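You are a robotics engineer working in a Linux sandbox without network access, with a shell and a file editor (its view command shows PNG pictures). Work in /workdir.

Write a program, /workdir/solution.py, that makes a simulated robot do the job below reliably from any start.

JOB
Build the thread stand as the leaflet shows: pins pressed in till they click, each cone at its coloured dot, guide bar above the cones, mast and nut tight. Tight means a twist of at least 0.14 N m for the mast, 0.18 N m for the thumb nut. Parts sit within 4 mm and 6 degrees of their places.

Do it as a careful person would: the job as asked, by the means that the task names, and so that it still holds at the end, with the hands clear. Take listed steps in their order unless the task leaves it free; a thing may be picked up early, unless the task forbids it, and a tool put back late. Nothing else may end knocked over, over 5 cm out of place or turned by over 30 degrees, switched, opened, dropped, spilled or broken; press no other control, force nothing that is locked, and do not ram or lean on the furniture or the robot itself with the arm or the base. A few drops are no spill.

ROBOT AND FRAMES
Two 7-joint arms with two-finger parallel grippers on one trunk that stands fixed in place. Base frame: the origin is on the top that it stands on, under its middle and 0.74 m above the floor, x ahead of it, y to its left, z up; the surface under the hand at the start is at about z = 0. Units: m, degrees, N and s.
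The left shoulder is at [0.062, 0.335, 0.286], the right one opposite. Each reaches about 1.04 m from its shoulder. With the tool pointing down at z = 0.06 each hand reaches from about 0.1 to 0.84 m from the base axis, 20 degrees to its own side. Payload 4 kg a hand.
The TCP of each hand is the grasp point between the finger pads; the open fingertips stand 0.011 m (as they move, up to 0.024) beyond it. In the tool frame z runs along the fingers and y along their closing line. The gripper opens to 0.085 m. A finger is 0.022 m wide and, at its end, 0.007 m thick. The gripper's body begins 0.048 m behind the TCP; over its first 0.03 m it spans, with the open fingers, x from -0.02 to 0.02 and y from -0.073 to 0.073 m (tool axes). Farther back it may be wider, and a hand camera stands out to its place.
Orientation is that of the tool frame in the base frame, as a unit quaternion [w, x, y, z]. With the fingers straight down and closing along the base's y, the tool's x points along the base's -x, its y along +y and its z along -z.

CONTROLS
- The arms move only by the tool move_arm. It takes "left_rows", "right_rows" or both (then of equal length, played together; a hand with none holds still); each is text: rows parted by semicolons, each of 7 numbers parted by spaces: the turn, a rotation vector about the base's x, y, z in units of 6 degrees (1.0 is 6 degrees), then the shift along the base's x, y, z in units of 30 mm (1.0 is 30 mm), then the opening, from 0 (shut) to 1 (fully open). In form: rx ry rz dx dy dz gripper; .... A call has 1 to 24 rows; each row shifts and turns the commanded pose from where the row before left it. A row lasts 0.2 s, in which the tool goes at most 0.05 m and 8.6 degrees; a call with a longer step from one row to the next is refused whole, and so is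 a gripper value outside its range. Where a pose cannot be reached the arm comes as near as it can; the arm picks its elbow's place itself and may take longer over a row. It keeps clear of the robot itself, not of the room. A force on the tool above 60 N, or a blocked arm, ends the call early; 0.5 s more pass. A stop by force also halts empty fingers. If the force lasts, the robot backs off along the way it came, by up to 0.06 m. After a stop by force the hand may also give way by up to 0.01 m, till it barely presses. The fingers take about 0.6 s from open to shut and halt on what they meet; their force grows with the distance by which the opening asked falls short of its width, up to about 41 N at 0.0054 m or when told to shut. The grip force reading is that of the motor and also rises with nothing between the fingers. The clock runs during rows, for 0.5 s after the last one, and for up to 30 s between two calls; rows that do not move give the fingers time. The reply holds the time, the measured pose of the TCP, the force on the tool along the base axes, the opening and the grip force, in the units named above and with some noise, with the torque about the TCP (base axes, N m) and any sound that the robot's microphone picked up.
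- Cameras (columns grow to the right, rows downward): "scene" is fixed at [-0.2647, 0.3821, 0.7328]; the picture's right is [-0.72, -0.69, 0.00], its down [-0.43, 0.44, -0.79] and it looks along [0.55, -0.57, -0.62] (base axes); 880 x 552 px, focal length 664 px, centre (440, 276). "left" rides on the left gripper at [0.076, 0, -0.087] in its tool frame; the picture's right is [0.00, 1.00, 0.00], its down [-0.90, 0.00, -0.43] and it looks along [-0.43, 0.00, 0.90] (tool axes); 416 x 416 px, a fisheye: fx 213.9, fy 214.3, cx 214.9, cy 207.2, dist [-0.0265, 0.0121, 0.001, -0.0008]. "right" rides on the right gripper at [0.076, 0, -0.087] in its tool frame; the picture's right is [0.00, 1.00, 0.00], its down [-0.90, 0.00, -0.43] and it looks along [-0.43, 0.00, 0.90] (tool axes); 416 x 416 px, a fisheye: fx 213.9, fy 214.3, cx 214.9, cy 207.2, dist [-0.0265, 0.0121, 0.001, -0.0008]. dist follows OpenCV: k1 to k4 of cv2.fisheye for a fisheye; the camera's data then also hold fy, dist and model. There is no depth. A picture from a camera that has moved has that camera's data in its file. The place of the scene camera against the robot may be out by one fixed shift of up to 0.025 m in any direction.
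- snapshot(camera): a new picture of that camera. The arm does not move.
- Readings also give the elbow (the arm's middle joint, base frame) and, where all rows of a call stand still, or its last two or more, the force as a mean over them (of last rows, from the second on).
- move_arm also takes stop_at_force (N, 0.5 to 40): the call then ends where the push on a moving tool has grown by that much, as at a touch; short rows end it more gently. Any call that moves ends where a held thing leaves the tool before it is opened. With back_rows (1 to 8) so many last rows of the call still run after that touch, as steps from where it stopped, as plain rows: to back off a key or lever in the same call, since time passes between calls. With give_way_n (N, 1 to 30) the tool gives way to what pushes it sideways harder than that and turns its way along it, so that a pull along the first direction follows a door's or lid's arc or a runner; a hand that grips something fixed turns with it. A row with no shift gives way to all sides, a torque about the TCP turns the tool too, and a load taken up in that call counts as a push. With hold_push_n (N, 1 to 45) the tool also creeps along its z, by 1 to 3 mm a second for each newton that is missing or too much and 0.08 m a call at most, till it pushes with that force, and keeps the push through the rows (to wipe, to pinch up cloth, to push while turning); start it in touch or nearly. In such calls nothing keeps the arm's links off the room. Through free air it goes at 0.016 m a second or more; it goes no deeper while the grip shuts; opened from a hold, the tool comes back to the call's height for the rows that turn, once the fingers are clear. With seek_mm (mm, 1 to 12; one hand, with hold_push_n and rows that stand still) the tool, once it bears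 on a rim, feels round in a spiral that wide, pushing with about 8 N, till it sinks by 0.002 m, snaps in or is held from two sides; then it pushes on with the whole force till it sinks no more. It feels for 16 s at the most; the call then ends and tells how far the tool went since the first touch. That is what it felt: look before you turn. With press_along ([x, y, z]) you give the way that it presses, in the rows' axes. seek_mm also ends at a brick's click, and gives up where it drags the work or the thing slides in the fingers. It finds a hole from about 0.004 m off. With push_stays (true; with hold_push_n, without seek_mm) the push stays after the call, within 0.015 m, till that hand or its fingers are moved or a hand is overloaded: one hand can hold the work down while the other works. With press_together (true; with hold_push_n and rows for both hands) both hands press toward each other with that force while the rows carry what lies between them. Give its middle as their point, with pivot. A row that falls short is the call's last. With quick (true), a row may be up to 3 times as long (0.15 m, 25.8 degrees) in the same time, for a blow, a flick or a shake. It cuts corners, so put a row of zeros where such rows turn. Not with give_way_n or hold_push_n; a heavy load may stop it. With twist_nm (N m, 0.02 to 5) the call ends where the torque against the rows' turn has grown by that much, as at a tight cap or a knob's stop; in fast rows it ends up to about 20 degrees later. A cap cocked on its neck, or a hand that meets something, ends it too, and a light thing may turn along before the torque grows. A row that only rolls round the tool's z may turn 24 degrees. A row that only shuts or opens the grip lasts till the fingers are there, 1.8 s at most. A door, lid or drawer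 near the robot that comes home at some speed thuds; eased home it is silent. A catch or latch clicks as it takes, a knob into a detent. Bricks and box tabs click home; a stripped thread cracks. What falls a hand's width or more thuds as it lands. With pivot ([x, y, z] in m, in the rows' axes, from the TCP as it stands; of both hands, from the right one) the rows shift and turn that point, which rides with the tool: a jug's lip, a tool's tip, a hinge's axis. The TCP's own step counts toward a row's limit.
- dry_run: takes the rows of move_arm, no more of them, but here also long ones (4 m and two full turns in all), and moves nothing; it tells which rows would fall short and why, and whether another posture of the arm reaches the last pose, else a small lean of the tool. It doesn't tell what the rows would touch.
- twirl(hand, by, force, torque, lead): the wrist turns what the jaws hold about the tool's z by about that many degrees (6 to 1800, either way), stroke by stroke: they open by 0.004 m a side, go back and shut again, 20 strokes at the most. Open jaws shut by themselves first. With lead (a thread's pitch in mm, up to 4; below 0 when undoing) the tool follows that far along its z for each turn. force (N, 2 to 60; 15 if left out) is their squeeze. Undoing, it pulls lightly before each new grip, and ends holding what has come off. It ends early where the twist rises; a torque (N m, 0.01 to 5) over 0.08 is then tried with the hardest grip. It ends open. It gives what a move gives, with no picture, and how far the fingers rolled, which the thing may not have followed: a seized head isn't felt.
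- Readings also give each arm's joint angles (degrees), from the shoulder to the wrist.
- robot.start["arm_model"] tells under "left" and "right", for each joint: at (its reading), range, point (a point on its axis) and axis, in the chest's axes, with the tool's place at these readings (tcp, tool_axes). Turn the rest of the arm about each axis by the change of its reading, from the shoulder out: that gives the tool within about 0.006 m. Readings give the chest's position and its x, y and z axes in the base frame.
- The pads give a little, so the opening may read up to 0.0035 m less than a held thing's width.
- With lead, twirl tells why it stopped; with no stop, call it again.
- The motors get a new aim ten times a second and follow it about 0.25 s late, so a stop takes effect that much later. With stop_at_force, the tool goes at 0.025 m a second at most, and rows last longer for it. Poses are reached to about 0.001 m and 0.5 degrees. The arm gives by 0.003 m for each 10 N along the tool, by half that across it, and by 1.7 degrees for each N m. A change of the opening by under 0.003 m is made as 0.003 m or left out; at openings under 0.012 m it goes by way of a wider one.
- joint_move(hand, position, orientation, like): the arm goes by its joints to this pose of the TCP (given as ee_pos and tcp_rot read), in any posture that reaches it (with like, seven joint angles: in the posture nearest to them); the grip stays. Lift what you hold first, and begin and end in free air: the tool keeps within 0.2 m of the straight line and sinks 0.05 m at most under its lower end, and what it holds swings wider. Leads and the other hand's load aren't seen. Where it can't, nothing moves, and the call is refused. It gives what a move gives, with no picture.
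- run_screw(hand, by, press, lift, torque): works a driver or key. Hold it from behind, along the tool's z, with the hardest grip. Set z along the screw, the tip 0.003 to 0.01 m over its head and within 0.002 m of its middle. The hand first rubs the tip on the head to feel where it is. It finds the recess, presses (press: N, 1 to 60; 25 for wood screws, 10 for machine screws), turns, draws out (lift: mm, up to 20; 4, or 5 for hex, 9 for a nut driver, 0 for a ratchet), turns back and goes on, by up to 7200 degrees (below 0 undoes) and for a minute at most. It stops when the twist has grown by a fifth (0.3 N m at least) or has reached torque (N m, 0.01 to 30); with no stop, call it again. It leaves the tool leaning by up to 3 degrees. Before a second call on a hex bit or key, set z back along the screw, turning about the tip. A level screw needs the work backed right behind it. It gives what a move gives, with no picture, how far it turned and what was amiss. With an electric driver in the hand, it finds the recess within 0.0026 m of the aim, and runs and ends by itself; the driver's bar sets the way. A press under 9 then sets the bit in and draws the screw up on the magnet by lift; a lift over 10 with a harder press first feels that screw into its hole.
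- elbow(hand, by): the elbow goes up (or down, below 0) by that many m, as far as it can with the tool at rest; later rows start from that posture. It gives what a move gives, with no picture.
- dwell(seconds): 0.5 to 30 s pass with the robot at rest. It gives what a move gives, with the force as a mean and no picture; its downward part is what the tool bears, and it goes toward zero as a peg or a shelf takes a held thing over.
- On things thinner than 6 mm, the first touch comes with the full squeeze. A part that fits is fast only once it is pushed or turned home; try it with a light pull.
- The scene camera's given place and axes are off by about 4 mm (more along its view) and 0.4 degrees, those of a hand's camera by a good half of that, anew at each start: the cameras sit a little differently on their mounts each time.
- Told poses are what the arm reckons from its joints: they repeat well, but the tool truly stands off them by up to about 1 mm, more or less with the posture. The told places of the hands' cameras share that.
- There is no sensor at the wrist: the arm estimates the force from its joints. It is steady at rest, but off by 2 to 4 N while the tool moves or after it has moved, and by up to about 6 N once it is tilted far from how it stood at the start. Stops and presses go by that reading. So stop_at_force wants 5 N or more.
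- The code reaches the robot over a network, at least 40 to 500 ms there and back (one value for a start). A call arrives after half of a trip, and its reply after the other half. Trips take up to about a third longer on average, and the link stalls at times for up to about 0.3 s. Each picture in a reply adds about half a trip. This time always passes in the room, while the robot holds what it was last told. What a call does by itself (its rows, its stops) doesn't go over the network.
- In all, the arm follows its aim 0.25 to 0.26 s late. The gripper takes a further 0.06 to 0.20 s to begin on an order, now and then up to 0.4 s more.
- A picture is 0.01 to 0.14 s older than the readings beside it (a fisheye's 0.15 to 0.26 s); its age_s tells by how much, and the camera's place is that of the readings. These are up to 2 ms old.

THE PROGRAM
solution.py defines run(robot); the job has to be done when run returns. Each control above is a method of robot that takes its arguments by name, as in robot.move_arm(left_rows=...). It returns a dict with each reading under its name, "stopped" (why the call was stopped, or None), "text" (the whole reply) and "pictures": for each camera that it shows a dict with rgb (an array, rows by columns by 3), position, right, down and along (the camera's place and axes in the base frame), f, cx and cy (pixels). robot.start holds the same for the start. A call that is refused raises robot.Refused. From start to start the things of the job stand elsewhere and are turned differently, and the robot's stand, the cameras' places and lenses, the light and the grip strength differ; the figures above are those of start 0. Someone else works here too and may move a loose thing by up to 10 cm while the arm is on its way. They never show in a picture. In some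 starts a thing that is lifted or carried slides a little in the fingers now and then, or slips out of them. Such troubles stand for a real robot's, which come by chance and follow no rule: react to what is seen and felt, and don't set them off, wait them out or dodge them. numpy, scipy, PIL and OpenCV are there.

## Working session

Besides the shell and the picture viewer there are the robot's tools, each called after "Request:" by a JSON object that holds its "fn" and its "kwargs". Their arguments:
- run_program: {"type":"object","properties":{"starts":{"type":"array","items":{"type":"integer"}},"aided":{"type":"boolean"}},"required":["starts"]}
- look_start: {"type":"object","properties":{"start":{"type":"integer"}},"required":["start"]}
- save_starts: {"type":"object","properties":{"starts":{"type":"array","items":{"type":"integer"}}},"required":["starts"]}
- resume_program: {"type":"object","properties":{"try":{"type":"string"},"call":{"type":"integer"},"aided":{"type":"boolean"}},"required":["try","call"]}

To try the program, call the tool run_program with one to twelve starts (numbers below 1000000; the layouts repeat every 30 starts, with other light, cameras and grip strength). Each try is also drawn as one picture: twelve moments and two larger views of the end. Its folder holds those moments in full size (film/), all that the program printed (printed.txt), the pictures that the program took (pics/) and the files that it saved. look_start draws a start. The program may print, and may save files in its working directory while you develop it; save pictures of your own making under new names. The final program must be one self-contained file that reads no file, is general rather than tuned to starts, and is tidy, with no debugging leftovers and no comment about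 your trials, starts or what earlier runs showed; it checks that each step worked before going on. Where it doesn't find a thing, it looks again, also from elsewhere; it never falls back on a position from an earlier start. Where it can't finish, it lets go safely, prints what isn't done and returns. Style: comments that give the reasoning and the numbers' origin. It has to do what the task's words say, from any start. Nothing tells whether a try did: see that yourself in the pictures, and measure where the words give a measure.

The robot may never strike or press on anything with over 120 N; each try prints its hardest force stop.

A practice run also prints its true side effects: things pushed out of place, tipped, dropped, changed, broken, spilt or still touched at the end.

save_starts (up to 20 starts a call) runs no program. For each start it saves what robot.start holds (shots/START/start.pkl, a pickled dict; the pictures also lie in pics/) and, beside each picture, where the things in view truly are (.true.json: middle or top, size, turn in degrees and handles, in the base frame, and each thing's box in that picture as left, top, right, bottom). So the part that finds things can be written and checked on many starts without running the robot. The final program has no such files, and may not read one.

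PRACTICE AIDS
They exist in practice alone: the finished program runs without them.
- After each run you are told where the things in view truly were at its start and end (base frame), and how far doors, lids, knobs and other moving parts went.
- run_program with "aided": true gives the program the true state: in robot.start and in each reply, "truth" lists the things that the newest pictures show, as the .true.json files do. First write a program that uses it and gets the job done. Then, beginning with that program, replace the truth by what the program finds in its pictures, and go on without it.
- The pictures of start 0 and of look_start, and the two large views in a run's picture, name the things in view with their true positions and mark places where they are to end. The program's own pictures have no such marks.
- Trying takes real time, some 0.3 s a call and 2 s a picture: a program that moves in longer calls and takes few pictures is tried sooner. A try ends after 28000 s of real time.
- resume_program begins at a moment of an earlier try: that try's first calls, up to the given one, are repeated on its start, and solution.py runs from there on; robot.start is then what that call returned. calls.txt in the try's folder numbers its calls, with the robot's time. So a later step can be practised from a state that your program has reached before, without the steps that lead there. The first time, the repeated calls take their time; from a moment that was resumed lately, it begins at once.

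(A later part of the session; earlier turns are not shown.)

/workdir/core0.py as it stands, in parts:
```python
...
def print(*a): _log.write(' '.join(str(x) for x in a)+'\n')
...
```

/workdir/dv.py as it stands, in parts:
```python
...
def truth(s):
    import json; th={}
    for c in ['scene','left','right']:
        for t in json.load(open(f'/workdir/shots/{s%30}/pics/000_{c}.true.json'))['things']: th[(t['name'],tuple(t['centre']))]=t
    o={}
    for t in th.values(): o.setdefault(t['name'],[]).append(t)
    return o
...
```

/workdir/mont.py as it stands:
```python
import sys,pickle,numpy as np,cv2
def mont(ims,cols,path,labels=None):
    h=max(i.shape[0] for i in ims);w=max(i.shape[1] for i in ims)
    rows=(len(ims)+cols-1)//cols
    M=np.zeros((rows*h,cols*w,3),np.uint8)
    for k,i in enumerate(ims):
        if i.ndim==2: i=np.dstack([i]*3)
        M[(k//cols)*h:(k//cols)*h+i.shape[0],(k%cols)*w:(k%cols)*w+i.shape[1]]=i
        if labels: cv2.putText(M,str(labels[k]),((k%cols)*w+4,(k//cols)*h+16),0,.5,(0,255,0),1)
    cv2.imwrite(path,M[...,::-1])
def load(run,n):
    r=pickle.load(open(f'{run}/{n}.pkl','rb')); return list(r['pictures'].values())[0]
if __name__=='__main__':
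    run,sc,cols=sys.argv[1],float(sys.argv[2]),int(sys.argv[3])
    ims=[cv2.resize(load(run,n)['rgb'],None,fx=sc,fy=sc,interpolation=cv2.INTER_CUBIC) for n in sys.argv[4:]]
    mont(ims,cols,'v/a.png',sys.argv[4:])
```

```bash
cd /workdir; cat src/d2_find.py src/e_arm.py src/z_dev.py; cat dv.py; cat /tmp/det.py
```

```text
# ---------------------------------------------------------------- finding the parts

MAP_STEP = 0.002
MAP = table_grid((-0.08, -0.8), (0.66, 0.54), MAP_STEP)      # all of the table that the hands reach
NEUTRAL = ('white', 'grey', 'black')


class TableMap:
    """The colours of several views, laid onto levels above the table.

    A thing is sharp on the level of its own height, and a smear on the others.
    """

    def __init__(self, views):
        self.views, self.levels = views, {}

    def layers(self, names, height):
        """For each view, the likelihood of these colours and the view's weight."""
        if height not in self.levels:
            points = MAP + height * UP
            self.levels[height] = [(view.project(points).astype(np.float32),
                                    np.float32(view.shows(points) / norm(points - view.place) ** 6))
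                                   for view in self.views]
        found = [sample(sum(view.colours[name] for name in names), pixels)
                 for view, (pixels, _) in zip(self.views, self.levels[height])]
        return np.array(found), np.array([weight for _, weight in self.levels[height]])

    def mean(self, names, height):
        found, weights = self.layers(names, height)
        return (found * weights).sum(0) / (weights.sum(0) + 1)

    def agreed(self, names, height):
        """High only where at least two views, and all near ones, have these colours."""
        found, weights = self.layers(names, height)
        near = weights >= np.maximum(np.sort(weights, 0)[-2] / 3, 1)
        count = near.sum(0)
        return np.float32(np.exp((np.log(found + 0.03) * near).sum(0) / np.maximum(count, 1)) * (count > 1))


def share(image, inside, size):
    """The image's mean over the shape inside(x, y) around each place."""
    offsets = np.arange(-round(size / MAP_STEP), round(size / MAP_STEP) + 1) * MAP_STEP
    kernel = inside(offsets[:, None], offsets[None, :]).astype(np.float32)
    return cv2.filter2D(image, -1, kernel / kernel.sum(), borderType=cv2.BORDER_REPLICATE)


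def ring_share(image, inner, outer):
    return share(image, lambda x, y: (np.hypot(x, y) >= inner) & (np.hypot(x, y) <= outer), outer)


def best_turned(rate, yaws):
    """The place and yaw where rate(share_of) is highest; share_of takes shapes in the turned axes."""
    best = (-1, None, None)
    for yaw in yaws:
        cos, sin = np.cos(np.radians(yaw)), np.sin(np.radians(yaw))
        scores = rate(lambda image, inside, size: share(
            image, lambda x, y: inside(x * cos + y * sin, y * cos - x * sin), size))
        if scores.max() > best[0]:
            best = (scores.max(), MAP.reshape(-1, 3)[scores.argmax()].copy(), yaw)
    return best


def find_oblong(image, half, rim):
    """Score, middle and yaw of an oblong of that colour, with a rim that is not."""
    def within(grow):
        return lambda u, v: (abs(u) <= half[0] + grow) & (abs(v) <= half[1] + grow)

    def beside(u, v):
        return within(rim)(u, v) & (abs(v) > half[1] + 0.004)

    def beyond(u, v):
        return (abs(v) <= half[1]) & (abs(u) > half[0] + 0.002) & (abs(u) <= half[0] + rim)

    def rate(share_of):
        size = np.hypot(half[0] + rim, half[1] + rim)
        return share_of(image, within(-0.002), size) * (
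            1 - share_of(image, beside, size)) * (1 - 0.5 * share_of(image, beyond, size))
    rough = best_turned(rate, np.arange(0, 180, 4.0))[2]
    return best_turned(rate, rough + np.arange(-2.5, 2.6, 0.5))


def find_base(views):
    """The base, with its dots on the side that DOT_SIDE names; None if it is not in the views."""
    score, middle, yaw = find_oblong(TableMap(views).mean(('purple', 'blue'), BASE_TOP), BASE_HALF, 0.016)
    dbg('base', score, middle, yaw)  # dev
    if score < 0.45:
        return None

    def dot_score(base):
        return sum(fit_shift([view], dot_edges(view, base.at(along, DOT_SIDE, BASE_TOP)), 0.005)[1]
                   for view in views for along in SOCKETS)
    return max((Base(middle, wrap(yaw + half_turn)) for half_turn in (0, 180)), key=dot_score)


def read_dots(views, base):
    """The colour of each socket's dot: the order of the four colours that fits the close views best."""
    tints = []
    for along in SOCKETS:
        centre = base.at(along, DOT_SIDE, BASE_TOP)
        points = circle_edges(0.002, centre)[:, :, 0].reshape(-1, 3)
        logs = np.median([np.log((sample(view.rgb, view.project(points)).mean(0) + 1) / view.camera.wood)
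                          for view in views if view.shows(points).all()], 0)
        tints.append(logs[::2] - logs[1])
    return min(itertools.permutations(CONE_COLOURS), key=lambda order: sum(
        norm(tint - COLOURS[name][1:]) ** 2 for tint, name in zip(tints, order)))


def find_leaflet(table):
    """Middle and yaw of the leaflet's lower edge: paper beyond it, wood before it and at its ends."""
    paper = 1 - table.mean(('wood', 'yellow'), 0.0)
    white = table.mean(('white', 'grey'), 0.0)

    def rate(share_of):
        def band(image, near, far, start, end):
            return share_of(image, lambda u, v: (u > near) & (u < far) & (abs(v) >= start) & (abs(v) < end), 0.22)
        return (band(white, 0.002, 0.04, 0, LEAFLET_HALF) * (1 - band(paper, -0.016, -0.002, 0, LEAFLET_HALF))
                * (1 - 0.5 * band(paper, 0, 0.016, LEAFLET_HALF + 0.004, LEAFLET_HALF + 0.03)))
    score, middle, yaw = best_turned(rate, np.arange(-20, 21, 2.0))
    dbg('leaflet', score, middle, yaw)  # dev
    return (middle, yaw) if score > 0.3 else None


def peaks(scores, count, least, apart):
    """Up to count places with a score of at least least, no nearer to each other than apart."""
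    scores, found = scores.copy(), []
    while len(found) < count and scores.max() >= least:
        found.append(MAP.reshape(-1, 3)[scores.argmax()].copy())
        dbg('   peak', float(scores.max()), found[-1][:2])  # dev
        scores[norm(MAP - found[-1]) < apart] = 0
    dbg('   next', float(scores.max()), MAP.reshape(-1, 3)[scores.argmax()][:2])  # dev
    return found


def find_parts(table, wanted, taken):
    """The loose parts. wanted counts them by kind or cone colour; taken are solids where none can be."""
    parts, free = [], np.ones(MAP.shape[:2], bool)

    def block(solids, margin):
        for solid in solids:
            free[solid.distance(MAP + 0.006 * UP) < margin] = False

    def add(kind, scores, count, least, height=0.0, colour=''):
        dbg(kind.name, colour)  # dev
        for place in peaks(scores * free, count, least, 0.025):
            parts.append(Part(kind, place + height * UP, colour=colour))
            block(parts[-1].solids(), 0.008)

    block(taken, 0.008)
    black = table.mean(('black',), 0.01)
    if wanted[BAR]:
        score, middle, yaw = find_oblong(black * free, BAR_HALF, 0.014)
        dbg('bar', score, middle, yaw)  # dev
        if score > 0.4:
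            parts.append(Part(BAR, middle, turn('z', yaw)))
            block(parts[-1].solids(), 0.008)
    top = table.mean(('white', 'grey'), CONE.height)
    top = ring_share(top, 0.006, 0.011) * (1 - ring_share(top, 0.017, 0.022))
    for colour in CONE_COLOURS:
        thread = np.minimum(1, 3 * ring_share(table.mean((colour,), 0.025), 0, 0.019))
        add(CONE, top * thread, wanted[colour], 0.15, colour=colour)
    white = table.mean(('white', 'grey'), SEAT.height)
    add(SEAT, ring_share(white, 0.012, 0.021) * (1 - ring_share(white, 0.029, 0.036))
        * (1 - ring_share(white, 0, 0.006)), wanted[SEAT], 0.2)
    add(CAP, ring_share(black, 0, 0.012) * (1 - ring_share(black, 0.021, 0.027)) ** 3, wanted[CAP], 0.3)
    brass = table.mean(('yellow',), 0.01)
    add(NUT, ring_share(brass, 0.004, 0.011) * (1 - ring_share(brass, 0.019, 0.025)) ** 3
        * ring_share(1 - table.mean(('white',), 0.0), 0.019, 0.03), wanted[NUT], 0.3)
    # The steel mirrors the table, so only its level top faces show: as grey spots against the wood.
    if wanted[MAST]:
        height = MAST_FOOT + MAST.rims[0][1]
        add(MAST, ring_share(table.agreed(NEUTRAL, height), 0, 0.011) * ring_share(
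            table.mean(('wood', 'yellow'), height), 0.016, 0.024), 1, 0.15, MAST_FOOT)
    if wanted[PIN]:
        height = PIN_FOOT + PIN.height
        add(PIN, ring_share(table.agreed(NEUTRAL, height), 0, 0.003) * ring_share(
            table.mean(('wood', 'yellow'), height), 0.007, 0.012), wanted[PIN], 0.1, PIN_FOOT)
    return parts
# ---------------------------------------------------------------- one arm

ROW_SHIFT, ROW_TURN = 0.03, 6.0      # the units of move_arm's rows
MOST_ROWS = 24
PARKED = np.array([0, -10, 0, 55, 0, 80, 0.0])   # whole forearm and hand above 0.7 m


class Dropped(Trouble):
    """The held part left the fingers."""


class Arm:
    """Keeps one arm's readings and its commanded pose, from which move_arm's rows count."""

    def __init__(self, robot, name):
        self.robot, self.name = robot, name
        self.camera = Camera()
        self.read(robot.start if name + '_ee_pos' in robot.start else robot.dwell(seconds=0.5))
        self.opening = min(self.width, FULL_OPENING)
        self.aim_here()

    def read(self, reply):
        w, x, y, z = reply[self.name + '_tcp_rot']
        self.tool = Rotation.from_quat([x, y, z, w]).as_matrix()
        self.tcp = np.array(reply[self.name + '_ee_pos'], float)
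        self.joints = np.array(reply[self.name + '_joint angles'], float)
        self.force = np.array(reply[self.name + '_wrist_force'], float)
        self.width = reply[self.name + '_width']
        self.stopped, self.text = reply.get('stopped') or '', reply.get('text', '')

    def aim_here(self):
        self.aim, self.aim_tool = self.tcp.copy(), self.tool.copy()

    def call(self, control, **arguments):
        self.read(getattr(self.robot, control)(**arguments))
        if self.stopped:
            self.aim_here()
        if 'left the tool' in self.stopped:
            raise Dropped('the part slipped out of the fingers')

    def row(self, shift=(0, 0, 0), rotation=(0, 0, 0)):
        numbers = [*np.divide(rotation, ROW_TURN), *np.divide(shift, ROW_SHIFT),
                   self.opening / FULL_OPENING]
        return ' '.join(f'{number:.5f}' for number in numbers)

    def rows_to(self, tcp, tool, step):
        rotation = Rotation.from_matrix(tool @ self.aim_tool.T).as_rotvec(degrees=True)
        count = int(max(1, np.ceil(norm(tcp - self.aim) / step), np.ceil(norm(rotation) / 8)))
        return [self.row((tcp - self.aim) / count, rotation / count)] * count

    def play(self, rows, **options):
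        self.call('move_arm', **{self.name + '_rows': ';'.join(rows)}, **options)

    def glide(self, tcp, tool=None, step=0.04, **options):
        """Moves in a straight line. False where a touch ended the move early."""
        tcp = np.array(tcp, float)
        tool = self.aim_tool if tool is None else tool
        rows = self.rows_to(tcp, tool, step)
        for first in range(0, len(rows), MOST_ROWS):
            self.play(rows[first:first + MOST_ROWS], **options)
            if self.stopped:
                return False
        self.aim, self.aim_tool = tcp, tool
        return True

    def go(self, tcp, tool=None, step=0.04):
        """A straight move through free air that has to arrive."""
        for _ in range(3):
            if not self.glide(tcp, tool, step):
                raise Trouble(f'the {self.name} arm was stopped: {self.stopped}')
            if norm(self.tcp - tcp) < 0.003:
                return
            # After a press the commanded pose lies deeper than the hand: start again from here.
            tool = self.aim_tool
            self.aim_here()
        raise Trouble(f'the {self.name} arm does not reach {np.round(tcp, 3)}')

    def can_go(self, tcp, tool=None):
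        rows = self.rows_to(np.array(tcp), self.aim_tool if tool is None else tool, 0.04)
        return 'fall short' not in self.robot.dry_run(**{self.name + '_rows': ';'.join(rows)})['text']

    def set_opening(self, opening):
        self.opening = float(np.clip(opening, 0, FULL_OPENING))
        self.play([self.row()])

    def swing(self, joints, tcp=None, tool=None, splits=2):
        """Goes by the joints to that posture; a swing that is refused is made in two halves."""
        if tcp is None:
            tcp, tool = forward(self.name, joints)[2:]
        x, y, z, w = Rotation.from_matrix(tool).as_quat()
        try:
            self.call('joint_move', hand=self.name, position=tcp.tolist(),
                      orientation=[w, x, y, z], like=np.round(joints, 1).tolist())
        except self.robot.Refused as refusal:
            if not splits:
                raise Trouble(f'the {self.name} arm cannot swing there: {refusal}') from None
            self.swing((self.joints + joints) / 2, splits=splits - 1)
            self.swing(joints, tcp, tool, splits - 1)
        if self.stopped:
            raise Trouble(f'the {self.name} arm was stopped: {self.stopped}')
        self.aim, self.aim_tool = tcp.copy(), tool

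    def look(self):
        """A picture at rest: it is up to 0.26 s old, so the arm first stands still for longer."""
        self.call('dwell', seconds=0.5)
        picture = self.robot.snapshot(camera=self.name)['pictures'][self.name]
        return View(self.camera, picture, self.tcp, self.tool, self.width)
import pickle, time, traceback
_log = open('log.txt', 'w', buffering=1)
_pics = []
def dbg(*a):
    _log.write(' '.join(str(np.round(x, 4)) if isinstance(x, (np.ndarray, float)) else str(x) for x in a) + '\n')
class Recorder:
    def __init__(s, robot):
        s._r = robot; s.start = robot.start; s.Refused = robot.Refused; s.n = 0; s.last = robot.start; s.truth = robot.start.get('truth'); s.tag = ''; s.t0 = time.time()
    def __getattr__(s, name):
        f = getattr(s._r, name)
        def call(**kw):
            s.n += 1
            show = {k: (f"{v.count(';') + 1}x[{v.split(';')[0]}]" if k.endswith('rows') else np.round(v, 4).tolist() if isinstance(v, list) else v) for k, v in kw.items()}
            try: r = f(**kw)
            except s.Refused as e:
                dbg(f'  #{s.n} {name} {show} REFUSED {e}'); raise
            if name == 'snapshot':
                c = kw['camera']; p = dict(r['pictures'][c]); k = len(_pics); _pics.append(1)
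                rec = dict(pic=p, hand=c, read={a: b for a, b in s.last.items() if a.startswith(('left', 'right', 'clock'))}, truth=r.get('truth'), tag=s.tag, call=s.n)
                s.truth = r.get('truth')
                pickle.dump(rec, open(f'p{k:03d}.pkl', 'wb')); dbg(f'  #{s.n} snap p{k:03d} {c} {s.tag} real={time.time() - s.t0:.0f}')
            elif name == 'dry_run': dbg(f'  #{s.n} dry {show} {r["text"][:200]}')
            else:
                s.last = r
                h = kw.get('hand') or ('left' if 'left_rows' in kw else 'right' if 'right_rows' in kw else None)
                if h:
                    extra = [l for l in r['text'].split('\n') if l and not l.startswith(('left_', 'right_', 'chest', 'clock', 'left joints', 'right joints', 'stopped in', 'truth'))]
                    dbg(f'  #{s.n} {name} {show} | t={r["clock"]} p={r[h + "_ee_pos"]} F={r[h + "_wrist_force"]} w={r[h + "_width"]} g={r[h + "_gripper_force"]} J={r[h + "_joint angles"]} stop={r["stopped"]} {extra}'.replace("'", ''))
            return r
        return call
import pickle,glob,sys,os,numpy as np,cv2
from mont import mont
def recs(run): return [pickle.load(open(f,'rb')) for f in sorted(glob.glob(f'{run}/p[0-9][0-9][0-9].pkl'))]
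def rec(run,k): return pickle.load(open(f'{run}/p{k:03d}.pkl','rb'))
def lib(*mods):
    g={}; exec(compile(''.join(open(f'/workdir/src/{m}.py').read()+'\n\n' for m in mods),'lib','exec'),g); g.setdefault('dbg',lambda *a:None); return g
def view(g,r,cam=None):
    h=r['hand']; w,x,y,z=r['read'][h+'_tcp_rot']; own=cam is None; cam=cam or g['Camera']()
    v=g['View'](cam,r['pic'],np.array(r['read'][h+'_ee_pos']),g['Rotation'].from_quat([x,y,z,w]).as_matrix(),r['read'][h+'_width']); v.tag=r['tag']; v.hand=h; v.truth=r['truth']
    if own: cam.learn_wood([v])
    return v
def run_views(g,run):
    cams={h:g['Camera']() for h in ('left','right')}; V=[view(g,r,cams[r['hand']]) for r in recs(run)]
    for h,c in cams.items():
        px=[v for v in V if v.hand==h and v.tag=='survey']
        if px: c.learn_wood(px)
    return V,cams
PAL={'wood':(190,140,80),'white':(255,255,255),'grey':(130,130,130),'black':(0,0,0),'purple':(160,0,200),'red':(255,0,0),'yellow':(255,255,0),'green':(0,200,0),'blue':(0,60,255)}
def classes(v): return (sum(v.colours[k][...,None]*np.array(c) for k,c in PAL.items())*np.where(v.free_depth>1,1,.35)[...,None]).astype(np.uint8)
def shot_views(g,s):
    d=pickle.load(open(f'/workdir/shots/{s}/start.pkl','rb')); out=[]
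    for h in ('left','right'):
        out.append(view(g,dict(pic=d['pictures'][h],hand=h,read=d,tag=f'{s}{h[0]}',truth=None)))
    return out
def truth(s):
    import json; th={}
    for c in ['scene','left','right']:
        for t in json.load(open(f'/workdir/shots/{s%30}/pics/000_{c}.true.json'))['things']: th[(t['name'],tuple(t['centre']))]=t
    o={}
    for t in th.values(): o.setdefault(t['name'],[]).append(t)
    return o
SHOTS=sorted(int(s) for s in os.listdir('/workdir/shots'))
if __name__=='__main__':
    run,sc,cols=sys.argv[1],float(sys.argv[2]),int(sys.argv[3]); ks=[int(a) for a in sys.argv[4:]]
    rs=[rec(run,k) for k in ks]
    mont([cv2.resize(r['pic']['rgb'],None,fx=sc,fy=sc,interpolation=cv2.INTER_CUBIC) for r in rs],cols,'v/a.png',[f"{k} {r['tag']}" for k,r in zip(ks,rs)])
import sys,time,collections; sys.path.insert(0,'/workdir')
from dv import *
g=lib('a_head','b_geom','b2_parts','c_view','d_fit','d2_find'); L=[]
g['dbg']=lambda *a:print(*[np.round(x,3) if isinstance(x,(float,np.floating,np.ndarray)) else x for x in a],end=' |' if str(a[0]).strip() not in('next','base','calib','leaflet','bar') else '\n')
globals().update({k:v for k,v in g.items() if k not in('__builtins__','view')})
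ims=[]
for run in sys.argv[1:]:
    s=int(run.split('start')[1]); V,cams=run_views(g,run); T=truth(s); t=time.time()
    R=[v for v in V if v.hand=='right']; base=find_base([v for v in R if v.tag=='survey']); print(T['thread stand base'][0]['centre'],T['thread stand base'][0]['yaw'],base.yaw,time.time()-t)
    st=[[v for v in R if v.tag=='cal0.27'],[v for v in R if v.tag=='cal0.13']]+[[v] for v in R if v.tag=='survey']
    base=calibrate(cams['right'],st,base); print(read_dots(st[1],base),time.time()-t)
    tb=TableMap([v for v in V if v.tag=='survey']); lf=find_leaflet(tb)
    w=collections.Counter({BAR:1,SEAT:4,CAP:4,NUT:1,MAST:1,PIN:4,**{c:1 for c in CONE_COLOURS}})
    F=turn('z',lf[1]); P=find_parts(tb,w,trunk_solids()+base.solids()+[box(lf[0]+F@[.1,0,0],(.1,.18,.1),F)]); print(time.time()-t)
    names={'seat':'cone seat','cone':'thread cone','cap':'spool cap','bar':'guide bar','mast':'mast','pin':'spool pin'}
    print([(p.kind.name,round(1000*min(norm(p.foot[:2]-t['centre'][:2]) for t in T[names[p.kind.name]]))) for p in P if p.kind is not NUT])
    v=tb.views; w=np.array([x[1] for x in tb.levels[0.0]]); im=(sum(sample(a.rgb/a.camera.wood*[170,135,90],b[0])*b[1][...,None] for a,b in zip(v,tb.levels[0.0]))/(w.sum(0)[...,None]+1)).clip(0,255).astype(np.uint8)
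    ims.append(im[::-1,::-1])
mont(ims,2,'v/a.png')
```

View /workdir/start0/pics/000_scene.png

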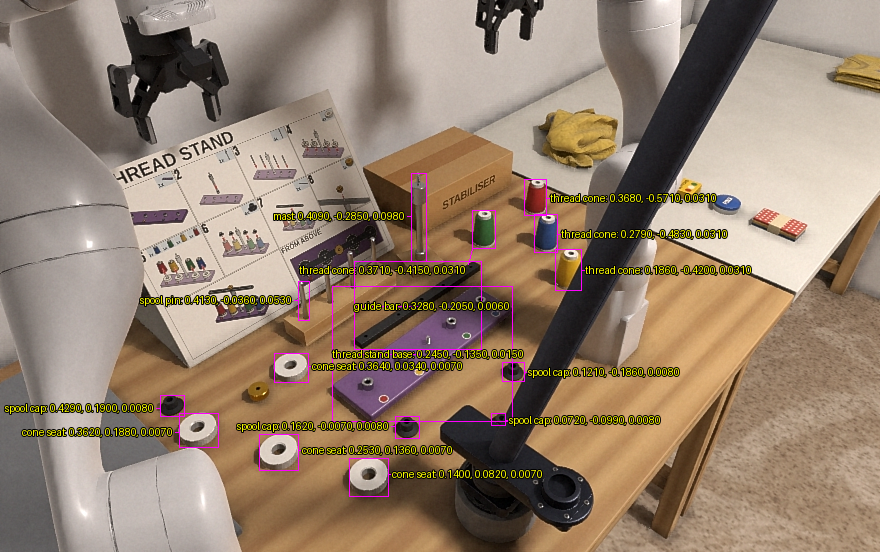

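```bash
cd /workdir; cat src/x_survey.py; cat lay.py mont.py; ls runs; ls v; ls runs/012_start1; grep -c . runs/012_start1/log.txt; head -60 runs/012_start1/log.txt | cut -c1-330
```

```text
def best_posture(arm, tcp, yaws, tilt=0):
    Y,S,F=[a.ravel() for a in np.meshgrid(yaws,[0,-15,15,-30,30],[False,True],indexing='ij')]
    T=tool_frame(Y,tilt); P=tcp(T)
    q=inverse(arm.name,P,T,S,F)
    cost=np.where(joint_margin(q)>12,0,1e3)+abs(S)*2+abs(Y-yaws[0])+abs(q-arm.joints).max(-1)*.2+ (abs(q[:,4])>90)*200
    i=cost.argmin(); return q[i],P[i],T[i],cost[i]
def run(robot):
    robot=Recorder(robot)
    A={h:Arm(robot,h) for h in HANDS}
    tr={}
    for t in robot.start['truth']: tr.setdefault(t['name'],[]).append(t)
    def park(a):
        q=PARKED.copy(); q[6]=np.clip(a.joints[6],-160,160); a.swing(q)
    def view(a,cam,tag,yaws=(0,15,-15,30,-30,45,-45)):
        q,p,T,c=best_posture(a,lambda T:np.array(cam)-T@np.array([.076,0,-.087]),np.array(yaws))
        if c>900: dbg('no posture',tag); return
        a.swing(q,p,T); robot.tag=tag; a.look()
    def hover(a,xy,z,tag,yaws=(0,15,-15,30,-30,45,-45)):
        q,p,T,c=best_posture(a,lambda T:np.array([*xy,z])+0*T[:,0],np.array(yaws))
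        if c>900: dbg('no posture',tag); return False
        a.swing(q,p+UP*(.3-z),T) if False else None
        q,p2,T,c=best_posture(a,lambda T:np.array([*xy,.3])+0*T[:,0],np.array(yaws))
        a.swing(q,p2,T); a.go(p); robot.tag=tag; a.look(); return True
    def up(a): a.go([*a.aim[:2],.3])
    def calib(a):
        b=np.array(tr['thread stand base'][0]['centre']); b[0]=np.clip(b[0],.22,.3)
        d=b[:2]-shoulder(a.name)[:2]; b[:2]=shoulder(a.name)[:2]+unit(d)*np.clip(norm(d),.3,.6)
        az=np.degrees(np.arctan2(d[1],d[0]))
        s=np.sign(a.joints[6])*SIDE[a.name]
        yaws=az+180-s*np.array([135,45,-45,-135])
        T=tool_frame(yaws[0]); p=np.array([b[0],b[1],.27]); a.swing(inverse(a.name,p,T),p,T)
        for z,ys in ((.27,yaws),(.13,yaws[::-1])):
            a.go([b[0],b[1],z])
            for k,y in enumerate(ys):
                if k: 
                    a.play([a.row(rotation=(0,0,(y-ys[k-1])/4))]*4); a.aim_tool=tool_frame(y)
                robot.tag=f'cal{z}'; a.look()
        up(a)
    try:
        L,R=A['left'],A['right']
        park(L)
        for cam in [(.30,-.52,.40),(.20,-.15,.40),(.32,-.22,.40)]: view(R,cam,'survey')
        m=tr['mast'][0]['centre']
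        if hover(R,m[:2],.225,'mast'): up(R)
        calib(R); park(R)
        for cam in [(.32,.0,.40),(.20,.12,.40),(.34,.22,.40)]: view(L,cam,'survey')
        m=tr['spool pin'][0]['centre']
        if hover(L,m[:2],.145,'pin'):
            L.go([m[0],m[1],.10]); robot.tag='pinlow'; L.look(); L.go([m[0],m[1],.145])
            L.go([m[0],m[1]-.075,.145]); robot.tag='pinmid'; L.look(); up(L)
        calib(L)
    except Exception: dbg(traceback.format_exc())
import json,pickle,numpy as np
import cv2
def truth(s):
    th={}
    for c in ['scene','left','right']:
        for t in json.load(open(f'shots/{s}/pics/000_{c}.true.json'))['things']:
            th[(t['name'],tuple(t['centre']))]=t
    return list(th.values())
if __name__=='__main__':
    W,H=400,250
    M=np.full((H*6,W*5,3),255,np.uint8)
    sc=270
    for s in range(30):
        ox,oy=(s%5)*W+W//2,(s//5)*H+H-40
        P=lambda x,y:(int(ox-y*sc),int(oy-x*sc))
        cv2.putText(M,str(s),((s%5)*W+5,(s//5)*H+20),0,0.6,(0,0,0),1)
        for p in [(0,0),(.062,.335),(.062,-.335)]: cv2.circle(M,P(*p),int(.046*sc),(150,150,150),1)
        col={'cone seat':(200,200,0),'thread cone':(0,0,255),'spool cap':(0,0,0),'mast':(0,150,0),'spool pin':(255,0,0),'guide bar':(0,0,0),'thread stand base':(200,0,200)}
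        for t in truth(s):
            c=t['centre'];a=np.radians(t['yaw']);u=np.array([np.cos(a),np.sin(a)]);v=np.array([-u[1],u[0]])
            if t['size'][0]>.1:
                pts=[P(*(np.array(c[:2])+i*u*t['size'][0]/2+j*v*t['size'][1]/2)) for i,j in[(1,1),(1,-1),(-1,-1),(-1,1)]]
                cv2.polylines(M,[np.array(pts)],True,col[t['name']],1)
            else: cv2.circle(M,P(*c[:2]),max(2,int(t['size'][0]/2*sc)),col.get(t['name'],(0,128,255)),-1)
        cv2.rectangle(M,((s%5)*W,(s//5)*H),((s%5)*W+W,(s//5)*H+H),(0,0,0),1)
    cv2.imwrite('v/lay.png',M)
    al={}
    for s in range(30):
        for t in truth(s): al.setdefault(t['name'],[]).append(t['centre']+t['size']+[t['yaw']])
    for n,v in al.items():
        v=np.array(v);print(n,len(v),v.min(0),v.max(0))
    for s in range(30):
        d=pickle.load(open(f'shots/{s}/start.pkl','rb'));p=d['pictures']
        print(s,p['scene']['position'],p['scene']['f'],p['scene']['rgb'].shape,p['left']['f'],p['left']['rgb'].shape,p['left'].get('model'),p['right']['f'],d['left_ee_pos'],d['right_ee_pos'],d['chest position'],[ (t['yaw']) for t in truth(s) if 'base' in t['name']])
import sys,pickle,numpy as np,cv2
def mont(ims,cols,path,labels=None):
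    h=max(i.shape[0] for i in ims);w=max(i.shape[1] for i in ims)
    rows=(len(ims)+cols-1)//cols
    M=np.zeros((rows*h,cols*w,3),np.uint8)
    for k,i in enumerate(ims):
        if i.ndim==2: i=np.dstack([i]*3)
        M[(k//cols)*h:(k//cols)*h+i.shape[0],(k%cols)*w:(k%cols)*w+i.shape[1]]=i
        if labels: cv2.putText(M,str(labels[k]),((k%cols)*w+4,(k//cols)*h+16),0,.5,(0,255,0),1)
    cv2.imwrite(path,M[...,::-1])
def load(run,n):
    r=pickle.load(open(f'{run}/{n}.pkl','rb')); return list(r['pictures'].values())[0]
if __name__=='__main__':
    run,sc,cols=sys.argv[1],float(sys.argv[2]),int(sys.argv[3])
    ims=[cv2.resize(load(run,n)['rgb'],None,fx=sc,fy=sc,interpolation=cv2.INTER_CUBIC) for n in sys.argv[4:]]
    mont(ims,cols,'v/a.png',sys.argv[4:])
003_start0
004_start0
005_start0
006_start0
007_start0
008_start0
009_start0
010_start0
012_start1
012_start2
012_start22
013_start4
014_start4
a.png
b.png
lay.png
m0.png
m1.png
m2.png
m3.png
m4.png
calls.txt
film
film.png
log.txt
p000.pkl
p001.pkl
p002.pkl
p003.pkl
p004.pkl
p005.pkl
p006.pkl
p007.pkl
p008.pkl
p009.pkl
p010.pkl
p011.pkl
p012.pkl
p013.pkl
p014.pkl
p015.pkl
pics
printed.txt
solution.py
49
  #1 joint_move {hand: left, position: [0.4627, 0.33, 0.7449], orientation: [0.4374, -0.2844, 0.8402, -0.148], like: [0.0, -10.0, 0.0, 55.0, 0.0, 80.0, 142.6]} | t=2.9 p=[0.4621, 0.3299, 0.745] F=[1.0, 2.0, -0.1] w=0.0853 g=0.0 J=[-0.1, -9.9, 0.2, 54.8, -0.2, 80.3, 143.0] stop=None []
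  #2 joint_move {hand: right, position: [0.376, -0.52, 0.313], orientation: [0.0, 0.0, 1.0, 0.0], like: [-31.0, 8.8, -0.0, 95.8, -0.0, 75.4, -149.0]} | t=7.0 p=[0.3762, -0.5198, 0.3126] F=[0.6, -0.8, -0.3] w=0.0853 g=0.0 J=[-30.3, 8.7, 1.0, 95.9, -0.1, 75.3, -148.6] stop=None []
  #4 snap p000 right survey real=6
  #5 joint_move {hand: right, position: [0.276, -0.15, 0.313], orientation: [0.0, 0.0, 1.0, 0.0], like: [39.8, -3.0, -0.0, 108.4, -0.0, 74.6, 140.2]} | t=23.9 p=[0.2759, -0.1506, 0.3134] F=[-0.1, -2.2, -0.4] w=0.0853 g=0.0 J=[37.1, -3.0, -2.2, 108.3, -0.1, 74.7, 140.6] stop=None []
  #7 snap p001 right survey real=16
  #8 joint_move {hand: right, position: [0.396, -0.22, 0.313], orientation: [0.0, 0.0, 1.0, 0.0], like: [18.1, 6.8, -0.0, 98.1, -0.0, 75.0, 161.9]} | t=27.3 p=[0.3964, -0.2202, 0.3125] F=[-0.3, -1.6, -0.4] w=0.0853 g=0.1 J=[18.7, 6.9, 1.0, 98.1, -0.2, 75.1, 162.2] stop=None []
  #10 snap p002 right survey real=18
  #11 joint_move {hand: right, position: [0.457, -0.268, 0.3], orientation: [0.0, 0.1305, 0.9914, 0.0], like: [8.9, 13.6, -0.0, 92.1, -0.0, 74.3, 156.1]} | t=30.3 p=[0.4572, -0.2683, 0.2999] F=[0.2, -1.4, 0.4] w=0.0853 g=0.1 J=[7.7, 13.6, -1.2, 92.1, 0.4, 74.2, 156.0] stop=None []
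  #12 move_arm {right_rows: 2x[0.00000 0.00000 0.00000 0.00000 0.00000 -1.25000 1.00000]} | t=31.4 p=[0.4571, -0.268, 0.2252] F=[-0.7, -3.1, 0.3] w=0.0853 g=0.1 J=[7.3, 17.7, -1.9, 101.3, 0.7, 61.1, 155.6] stop=None []
  #14 snap p003 right mast real=21
  #15 move_arm {right_rows: 2x[0.00000 0.00000 0.00000 0.00000 0.00000 1.25000 1.00000]} | t=34.1 p=[0.4568, -0.2685, 0.3008] F=[-0.2, -2.0, -0.7] w=0.0853 g=0.1 J=[6.7, 13.6, -2.5, 92.0, 0.7, 74.3, 155.6] stop=None []
  #16 joint_move {hand: right, position: [0.3, -0.148, 0.27], orientation: [0.0, 0.0682, 0.9977, 0.0], like: [37.2, 1.9, -0.0, 111.9, -0.0, 66.2, 135.0]} | t=36.3 p=[0.2993, -0.148, 0.27] F=[1.3, -1.8, -0.2] w=0.0853 g=0.1 J=[31.9, 1.9, -5.3, 111.9, 0.2, 66.1, 134.8] stop=None []
  #17 move_arm {right_rows: 1x[0.00000 0.00000 0.00000 0.00000 0.00000 0.00000 1.00000]} | t=37.2 p=[0.2998, -0.1482, 0.2701] F=[1.2, -1.9, -0.2] w=0.0853 g=0.0 J=[31.8, 2.0, -5.2, 111.9, 0.1, 66.2, 135.0] stop=None []
  #19 snap p004 right cal0.27 real=25
  #20 move_arm {right_rows: 4x[0.00000 0.00000 -3.75000 0.00000 0.00000 0.00000 1.00000]} | t=41.0 p=[0.3, -0.148, 0.2699] F=[1.8, -0.7, -0.7] w=0.0853 g=0.0 J=[32.9, 2.1, -4.1, 111.7, 0.1, 66.4, 44.8] stop=None []
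  #22 snap p005 right cal0.27 real=28
  #23 move_arm {right_rows: 4x[0.00000 0.00000 -3.75000 0.00000 0.00000 0.00000 1.00000]} | t=44.8 p=[0.3001, -0.1481, 0.2695] F=[0.1, -1.7, 0.0] w=0.0853 g=0.2 J=[34.0, 1.9, -2.9, 112.0, 0.0, 66.1, -44.8] stop=None []
  #25 snap p006 right cal0.27 real=31
  #26 move_arm {right_rows: 4x[0.00000 0.00000 -3.75000 0.00000 0.00000 0.00000 1.00000]} | t=48.6 p=[0.3002, -0.148, 0.2697] F=[0.8, -1.3, 0.2] w=0.0853 g=0.1 J=[35.1, 1.8, -1.8, 112.0, 0.0, 66.0, -135.1] stop=None []
  #28 snap p007 right cal0.27 real=34
  #29 move_arm {right_rows: 4x[0.00000 0.00000 0.00000 0.00000 0.00000 -1.16667 1.00000]} | t=51.5 p=[0.3001, -0.1484, 0.1299] F=[0.7, -2.5, -0.2] w=0.0853 g=0.2 J=[41.0, 15.4, 5.1, 127.8, -2.4, 36.8, -132.1] stop=None []
  #31 snap p008 right cal0.13 real=36
  #32 move_arm {right_rows: 4x[0.00000 0.00000 3.75000 0.00000 0.00000 0.00000 1.00000]} | t=54.9 p=[0.3003, -0.148, 0.13] F=[1.5, -0.8, 0.3] w=0.0853 g=0.0 J=[-9.9, 29.3, -63.0, 126.3, 37.4, 45.7, -85.4] stop=None []
  #34 snap p009 right cal0.13 real=39
  #35 move_arm {right_rows: 4x[0.00000 0.00000 3.75000 0.00000 0.00000 0.00000 1.00000]} | t=58.3 p=[0.2999, -0.1481, 0.1299] F=[0.5, -1.2, -0.4] w=0.0853 g=0.1 J=[-16.1, 57.7, -94.6, 126.1, 60.7, 74.6, -25.1] stop=None []
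  #37 snap p010 right cal0.13 real=41
  #38 move_arm {right_rows: 4x[0.00000 0.00000 3.75000 0.00000 0.00000 0.00000 1.00000]} | t=62.0 p=[0.3001, -0.1478, 0.1301] F=[-0.4, -1.0, -0.1] w=0.0853 g=0.1 J=[-11.0, 74.7, -109.1, 126.0, 66.3, 95.6, 53.2] stop=None []
  #40 snap p011 right cal0.13 real=44
  #41 move_arm {right_rows: 5x[0.00000 0.00000 0.00000 0.00000 0.00000 1.13333 1.00000]} | t=65.4 p=[0.2997, -0.1481, 0.3] F=[-0.3, -1.6, -0.1] w=0.0853 g=0.2 J=[-18.7, 52.3, -118.0, 106.3, 45.3, 100.5, 70.4] stop=None []
  #42 joint_move {hand: right, position: [0.4627, -0.33, 0.7449], orientation: [0.2662, 0.7248, 0.5113, 0.3773], like: [0.0, -10.0, 0.0, 55.0, 0.0, 80.0, 70.4]} | t=71.5 p=[0.4624, -0.3304, 0.7449] F=[0.2, 0.2, -0.9] w=0.0853 g=0.1 J=[-0.2, -10.0, 0.2, 54.9, -0.2, 80.2, 70.7] stop=None []
  #43 joint_move {hand: left, position: [0.396, 0.0, 0.313], orientation: [0.0, 0.0, 1.0, 0.0], like: [44.5, 22.5, 0.0, 77.0, 0.0, 80.5, 135.5]} | t=74.5 p=[0.3958, -0.0, 0.3125] F=[-0.6, 1.0, 0.9] w=0.0853 g=0.1 J=[45.1, 22.4, 1.1, 77.2, -0.4, 80.3, 136.1] stop=None []
  #45 snap p012 left survey real=52
  #46 joint_move {hand: left, position: [0.276, 0.12, 0.313], orientation: [0.0, 0.0, 1.0, 0.0], like: [44.2, -0.2, -0.0, 105.7, 0.0, 74.5, 135.8]} | t=78.2 p=[0.2758, 0.1204, 0.3131] F=[-0.1, -0.5, 0.9] w=0.0853 g=0.1 J=[43.0, -0.5, -0.9, 105.9, 0.0, 74.3, 136.1] stop=None []
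  #48 snap p013 left survey real=55
  #49 joint_move {hand: left, position: [0.416, 0.22, 0.313], orientation: [0.0, 0.0, 1.0, 0.0], like: [17.2, 9.3, 0.0, 95.1, 0.0, 75.5, 162.8]} | t=81.9 p=[0.4165, 0.2205, 0.3133] F=[-0.6, -0.2, 0.0] w=0.0853 g=0.1 J=[18.0, 9.3, 1.4, 95.1, -0.4, 75.6, 163.5] stop=None []
  #51 snap p014 left survey real=58
  #52 joint_move {hand: left, position: [0.458, -0.017, 0.3], orientation: [0.0, 0.0, 1.0, 0.0], like: [41.1, 30.9, 0.0, 66.0, 0.0, 83.2, 138.9]} | t=85.6 p=[0.4582, -0.0178, 0.2998] F=[-0.1, 0.9, -0.6] w=0.0853 g=0.0 J=[40.2, 31.0, -1.5, 65.9, 0.8, 83.1, 138.4] stop=None []
  #53 move_arm {left_rows: 4x[0.00000 0.00000 0.00000 0.00000 0.00000 -1.29167 1.00000]} | t=87.1 p=[0.4582, -0.0168, 0.1446] F=[0.4, 0.3, -0.3] w=0.0853 g=0.0 J=[40.0, 38.0, -1.5, 83.3, 1.1, 58.6, 138.2] stop=None []
  #55 snap p015 left pin real=62
  #56 move_arm {left_rows: 2x[0.00000 0.00000 0.00000 0.00000 0.00000 -0.75000 1.00000]} | t=89.7 p=[0.4606, -0.0198, 0.1077] F=[0.2, -1.3, 12.7] w=0.0861 g=0.2 J=[39.3, 40.7, -2.4, 86.2, 1.3, 52.0, 138.2] stop=None []
  #57 move_arm {left_rows: 1x[0.19098 0.09549 0.01910 -0.08667 0.09333 -0.25667 1.00000]} | t=90.6 p=[0.4595, -0.0202, 0.1061] F=[0.5, -3.1, 20.8] w=0.0853 g=0.1 J=[39.2, 40.9, -2.5, 86.1, 1.4, 52.1, 138.1] stop=None []
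  #58 move_arm {left_rows: 1x[0.19098 0.05729 0.01910 -0.05000 0.10667 -0.20333 1.00000]} | t=91.5 p=[0.4593, -0.0209, 0.1054] F=[0.1, -6.4, 28.4] w=0.0848 g=0.0 J=[39.6, 41.2, -2.4, 85.7, 1.6, 52.6, 137.7] stop=None []
Traceback (most recent call last):
  File "solution.py", line 441, in run
    L.go([m[0],m[1],.10]); robot.tag='pinlow'; L.look(); L.go([m[0],m[1],.145])
    ~~~~^^^^^^^^^^^^^^^^^
  File "solution.py", line 331, in go
    raise Trouble(f'the {self.name} arm does not reach {np.round(tcp, 3)}')
<run_path>.Trouble: the left arm does not reach [ 0.458 -0.017  0.1  ]
```

```bash
cd /workdir; python3 - <<'E'
from dv import *
for s in (0,22):
    T=truth(s)
    for k,v in T.items():
        for t in v: print(s,k,{a:b for a,b in t.items() if a not in('name','box')})
E
```

```text
0 thread stand base {'centre': [0.245, -0.135, 0.015], 'size': [0.31, 0.085, 0.03], 'yaw': -90.0, 'tilt': 0, 'foot_top_z': [0.0, 0.03]}
0 cone seat {'centre': [0.364, 0.034, 0.007], 'size': [0.048, 0.046, 0.013], 'yaw': 3.0, 'tilt': 0, 'foot_top_z': [0.0, 0.013]}
0 cone seat {'centre': [0.362, 0.188, 0.007], 'size': [0.048, 0.046, 0.013], 'yaw': 100.0, 'tilt': 0, 'foot_top_z': [0.0, 0.013]}
0 cone seat {'centre': [0.253, 0.136, 0.007], 'size': [0.048, 0.046, 0.013], 'yaw': -102.0, 'tilt': 0, 'foot_top_z': [0.0, 0.013]}
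0 cone seat {'centre': [0.14, 0.082, 0.007], 'size': [0.048, 0.046, 0.013], 'yaw': -57.0, 'tilt': 0, 'foot_top_z': [0.0, 0.013]}
0 thread cone {'centre': [0.368, -0.571, 0.031], 'size': [0.042, 0.04, 0.062], 'yaw': 122.0, 'tilt': 0, 'foot_top_z': [0.0, 0.062]}
0 thread cone {'centre': [0.186, -0.42, 0.031], 'size': [0.042, 0.04, 0.062], 'yaw': -45.0, 'tilt': 0, 'foot_top_z': [0.0, 0.062]}
0 thread cone {'centre': [0.371, -0.415, 0.031], 'size': [0.042, 0.04, 0.062], 'yaw': -117.0, 'tilt': 0, 'foot_top_z': [0.0, 0.062]}
0 thread cone {'centre': [0.279, -0.483, 0.031], 'size': [0.042, 0.04, 0.062], 'yaw': -69.0, 'tilt': 0, 'foot_top_z': [0.0, 0.062]}
0 spool cap {'centre': [0.162, -0.007, 0.008], 'size': [0.032, 0.032, 0.016], 'yaw': -55.0, 'tilt': 0, 'foot_top_z': [0.0, 0.016]}
0 spool cap {'centre': [0.072, -0.099, 0.008], 'size': [0.032, 0.032, 0.016], 'yaw': 70.0, 'tilt': 0, 'foot_top_z': [0.0, 0.016]}
0 spool cap {'centre': [0.429, 0.19, 0.008], 'size': [0.032, 0.032, 0.016], 'yaw': -54.0, 'tilt': 0, 'foot_top_z': [0.0, 0.016]}
0 spool cap {'centre': [0.121, -0.186, 0.008], 'size': [0.032, 0.032, 0.016], 'yaw': 146.0, 'tilt': 0, 'foot_top_z': [0.0, 0.016]}
0 guide bar {'centre': [0.328, -0.205, 0.006], 'size': [0.276, 0.018, 0.012], 'yaw': -91.0, 'tilt': 0, 'foot_top_z': [0.0, 0.012]}
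0 mast {'centre': [0.409, -0.285, 0.098], 'size': [0.025, 0.025, 0.172], 'yaw': 164.0, 'tilt': 0, 'foot_top_z': [0.012, 0.184]}
0 spool pin {'centre': [0.413, -0.036, 0.053], 'size': [0.008, 0.008, 0.096], 'yaw': -178.0, 'tilt': 0, 'foot_top_z': [0.005, 0.101]}
22 thread stand base {'centre': [0.219, -0.282, 0.015], 'size': [0.31, 0.085, 0.03], 'yaw': 84.0, 'tilt': 0, 'foot_top_z': [0.0, 0.03]}
22 cone seat {'centre': [0.305, 0.206, 0.007], 'size': [0.048, 0.046, 0.013], 'yaw': -176.0, 'tilt': 0, 'foot_top_z': [0.0, 0.013]}
22 cone seat {'centre': [0.137, 0.133, 0.007], 'size': [0.048, 0.046, 0.013], 'yaw': -56.0, 'tilt': 0, 'foot_top_z': [0.0, 0.013]}
22 cone seat {'centre': [0.329, 0.118, 0.007], 'size': [0.048, 0.046, 0.013], 'yaw': -96.0, 'tilt': 0, 'foot_top_z': [0.0, 0.013]}
22 cone seat {'centre': [0.179, -0.044, 0.007], 'size': [0.048, 0.046, 0.013], 'yaw': -42.0, 'tilt': 0, 'foot_top_z': [0.0, 0.013]}
22 thread cone {'centre': [0.286, -0.487, 0.031], 'size': [0.042, 0.04, 0.062], 'yaw': 137.0, 'tilt': 0, 'foot_top_z': [0.0, 0.062]}
22 thread cone {'centre': [0.317, -0.279, 0.031], 'size': [0.042, 0.04, 0.062], 'yaw': -104.0, 'tilt': 0, 'foot_top_z': [0.0, 0.062]}
22 thread cone {'centre': [0.379, -0.441, 0.031], 'size': [0.042, 0.04, 0.062], 'yaw': -105.0, 'tilt': 0, 'foot_top_z': [0.0, 0.062]}
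22 thread cone {'centre': [0.367, -0.376, 0.031], 'size': [0.042, 0.04, 0.062], 'yaw': -85.0, 'tilt': 0, 'foot_top_z': [0.0, 0.062]}
22 spool cap {'centre': [0.469, 0.238, 0.008], 'size': [0.032, 0.032, 0.016], 'yaw': -157.0, 'tilt': 0, 'foot_top_z': [0.0, 0.016]}
22 spool cap {'centre': [0.301, -0.025, 0.008], 'size': [0.032, 0.032, 0.016], 'yaw': -117.0, 'tilt': 0, 'foot_top_z': [0.0, 0.016]}
22 spool cap {'centre': [0.246, 0.04, 0.008], 'size': [0.032, 0.032, 0.016], 'yaw': -52.0, 'tilt': 0, 'foot_top_z': [0.0, 0.016]}
22 spool cap {'centre': [0.268, -0.08, 0.008], 'size': [0.032, 0.032, 0.016], 'yaw': -78.0, 'tilt': 0, 'foot_top_z': [0.0, 0.016]}
22 guide bar {'centre': [0.373, -0.184, 0.006], 'size': [0.276, 0.018, 0.012], 'yaw': -92.0, 'tilt': 0, 'foot_top_z': [0.0, 0.012]}
22 mast {'centre': [0.445, -0.238, 0.098], 'size': [0.025, 0.025, 0.172], 'yaw': -172.0, 'tilt': 0, 'foot_top_z': [0.012, 0.184]}
22 spool pin {'centre': [0.439, 0.03, 0.053], 'size': [0.008, 0.008, 0.096], 'yaw': 180.0, 'tilt': 0, 'foot_top_z': [0.005, 0.101]}
```

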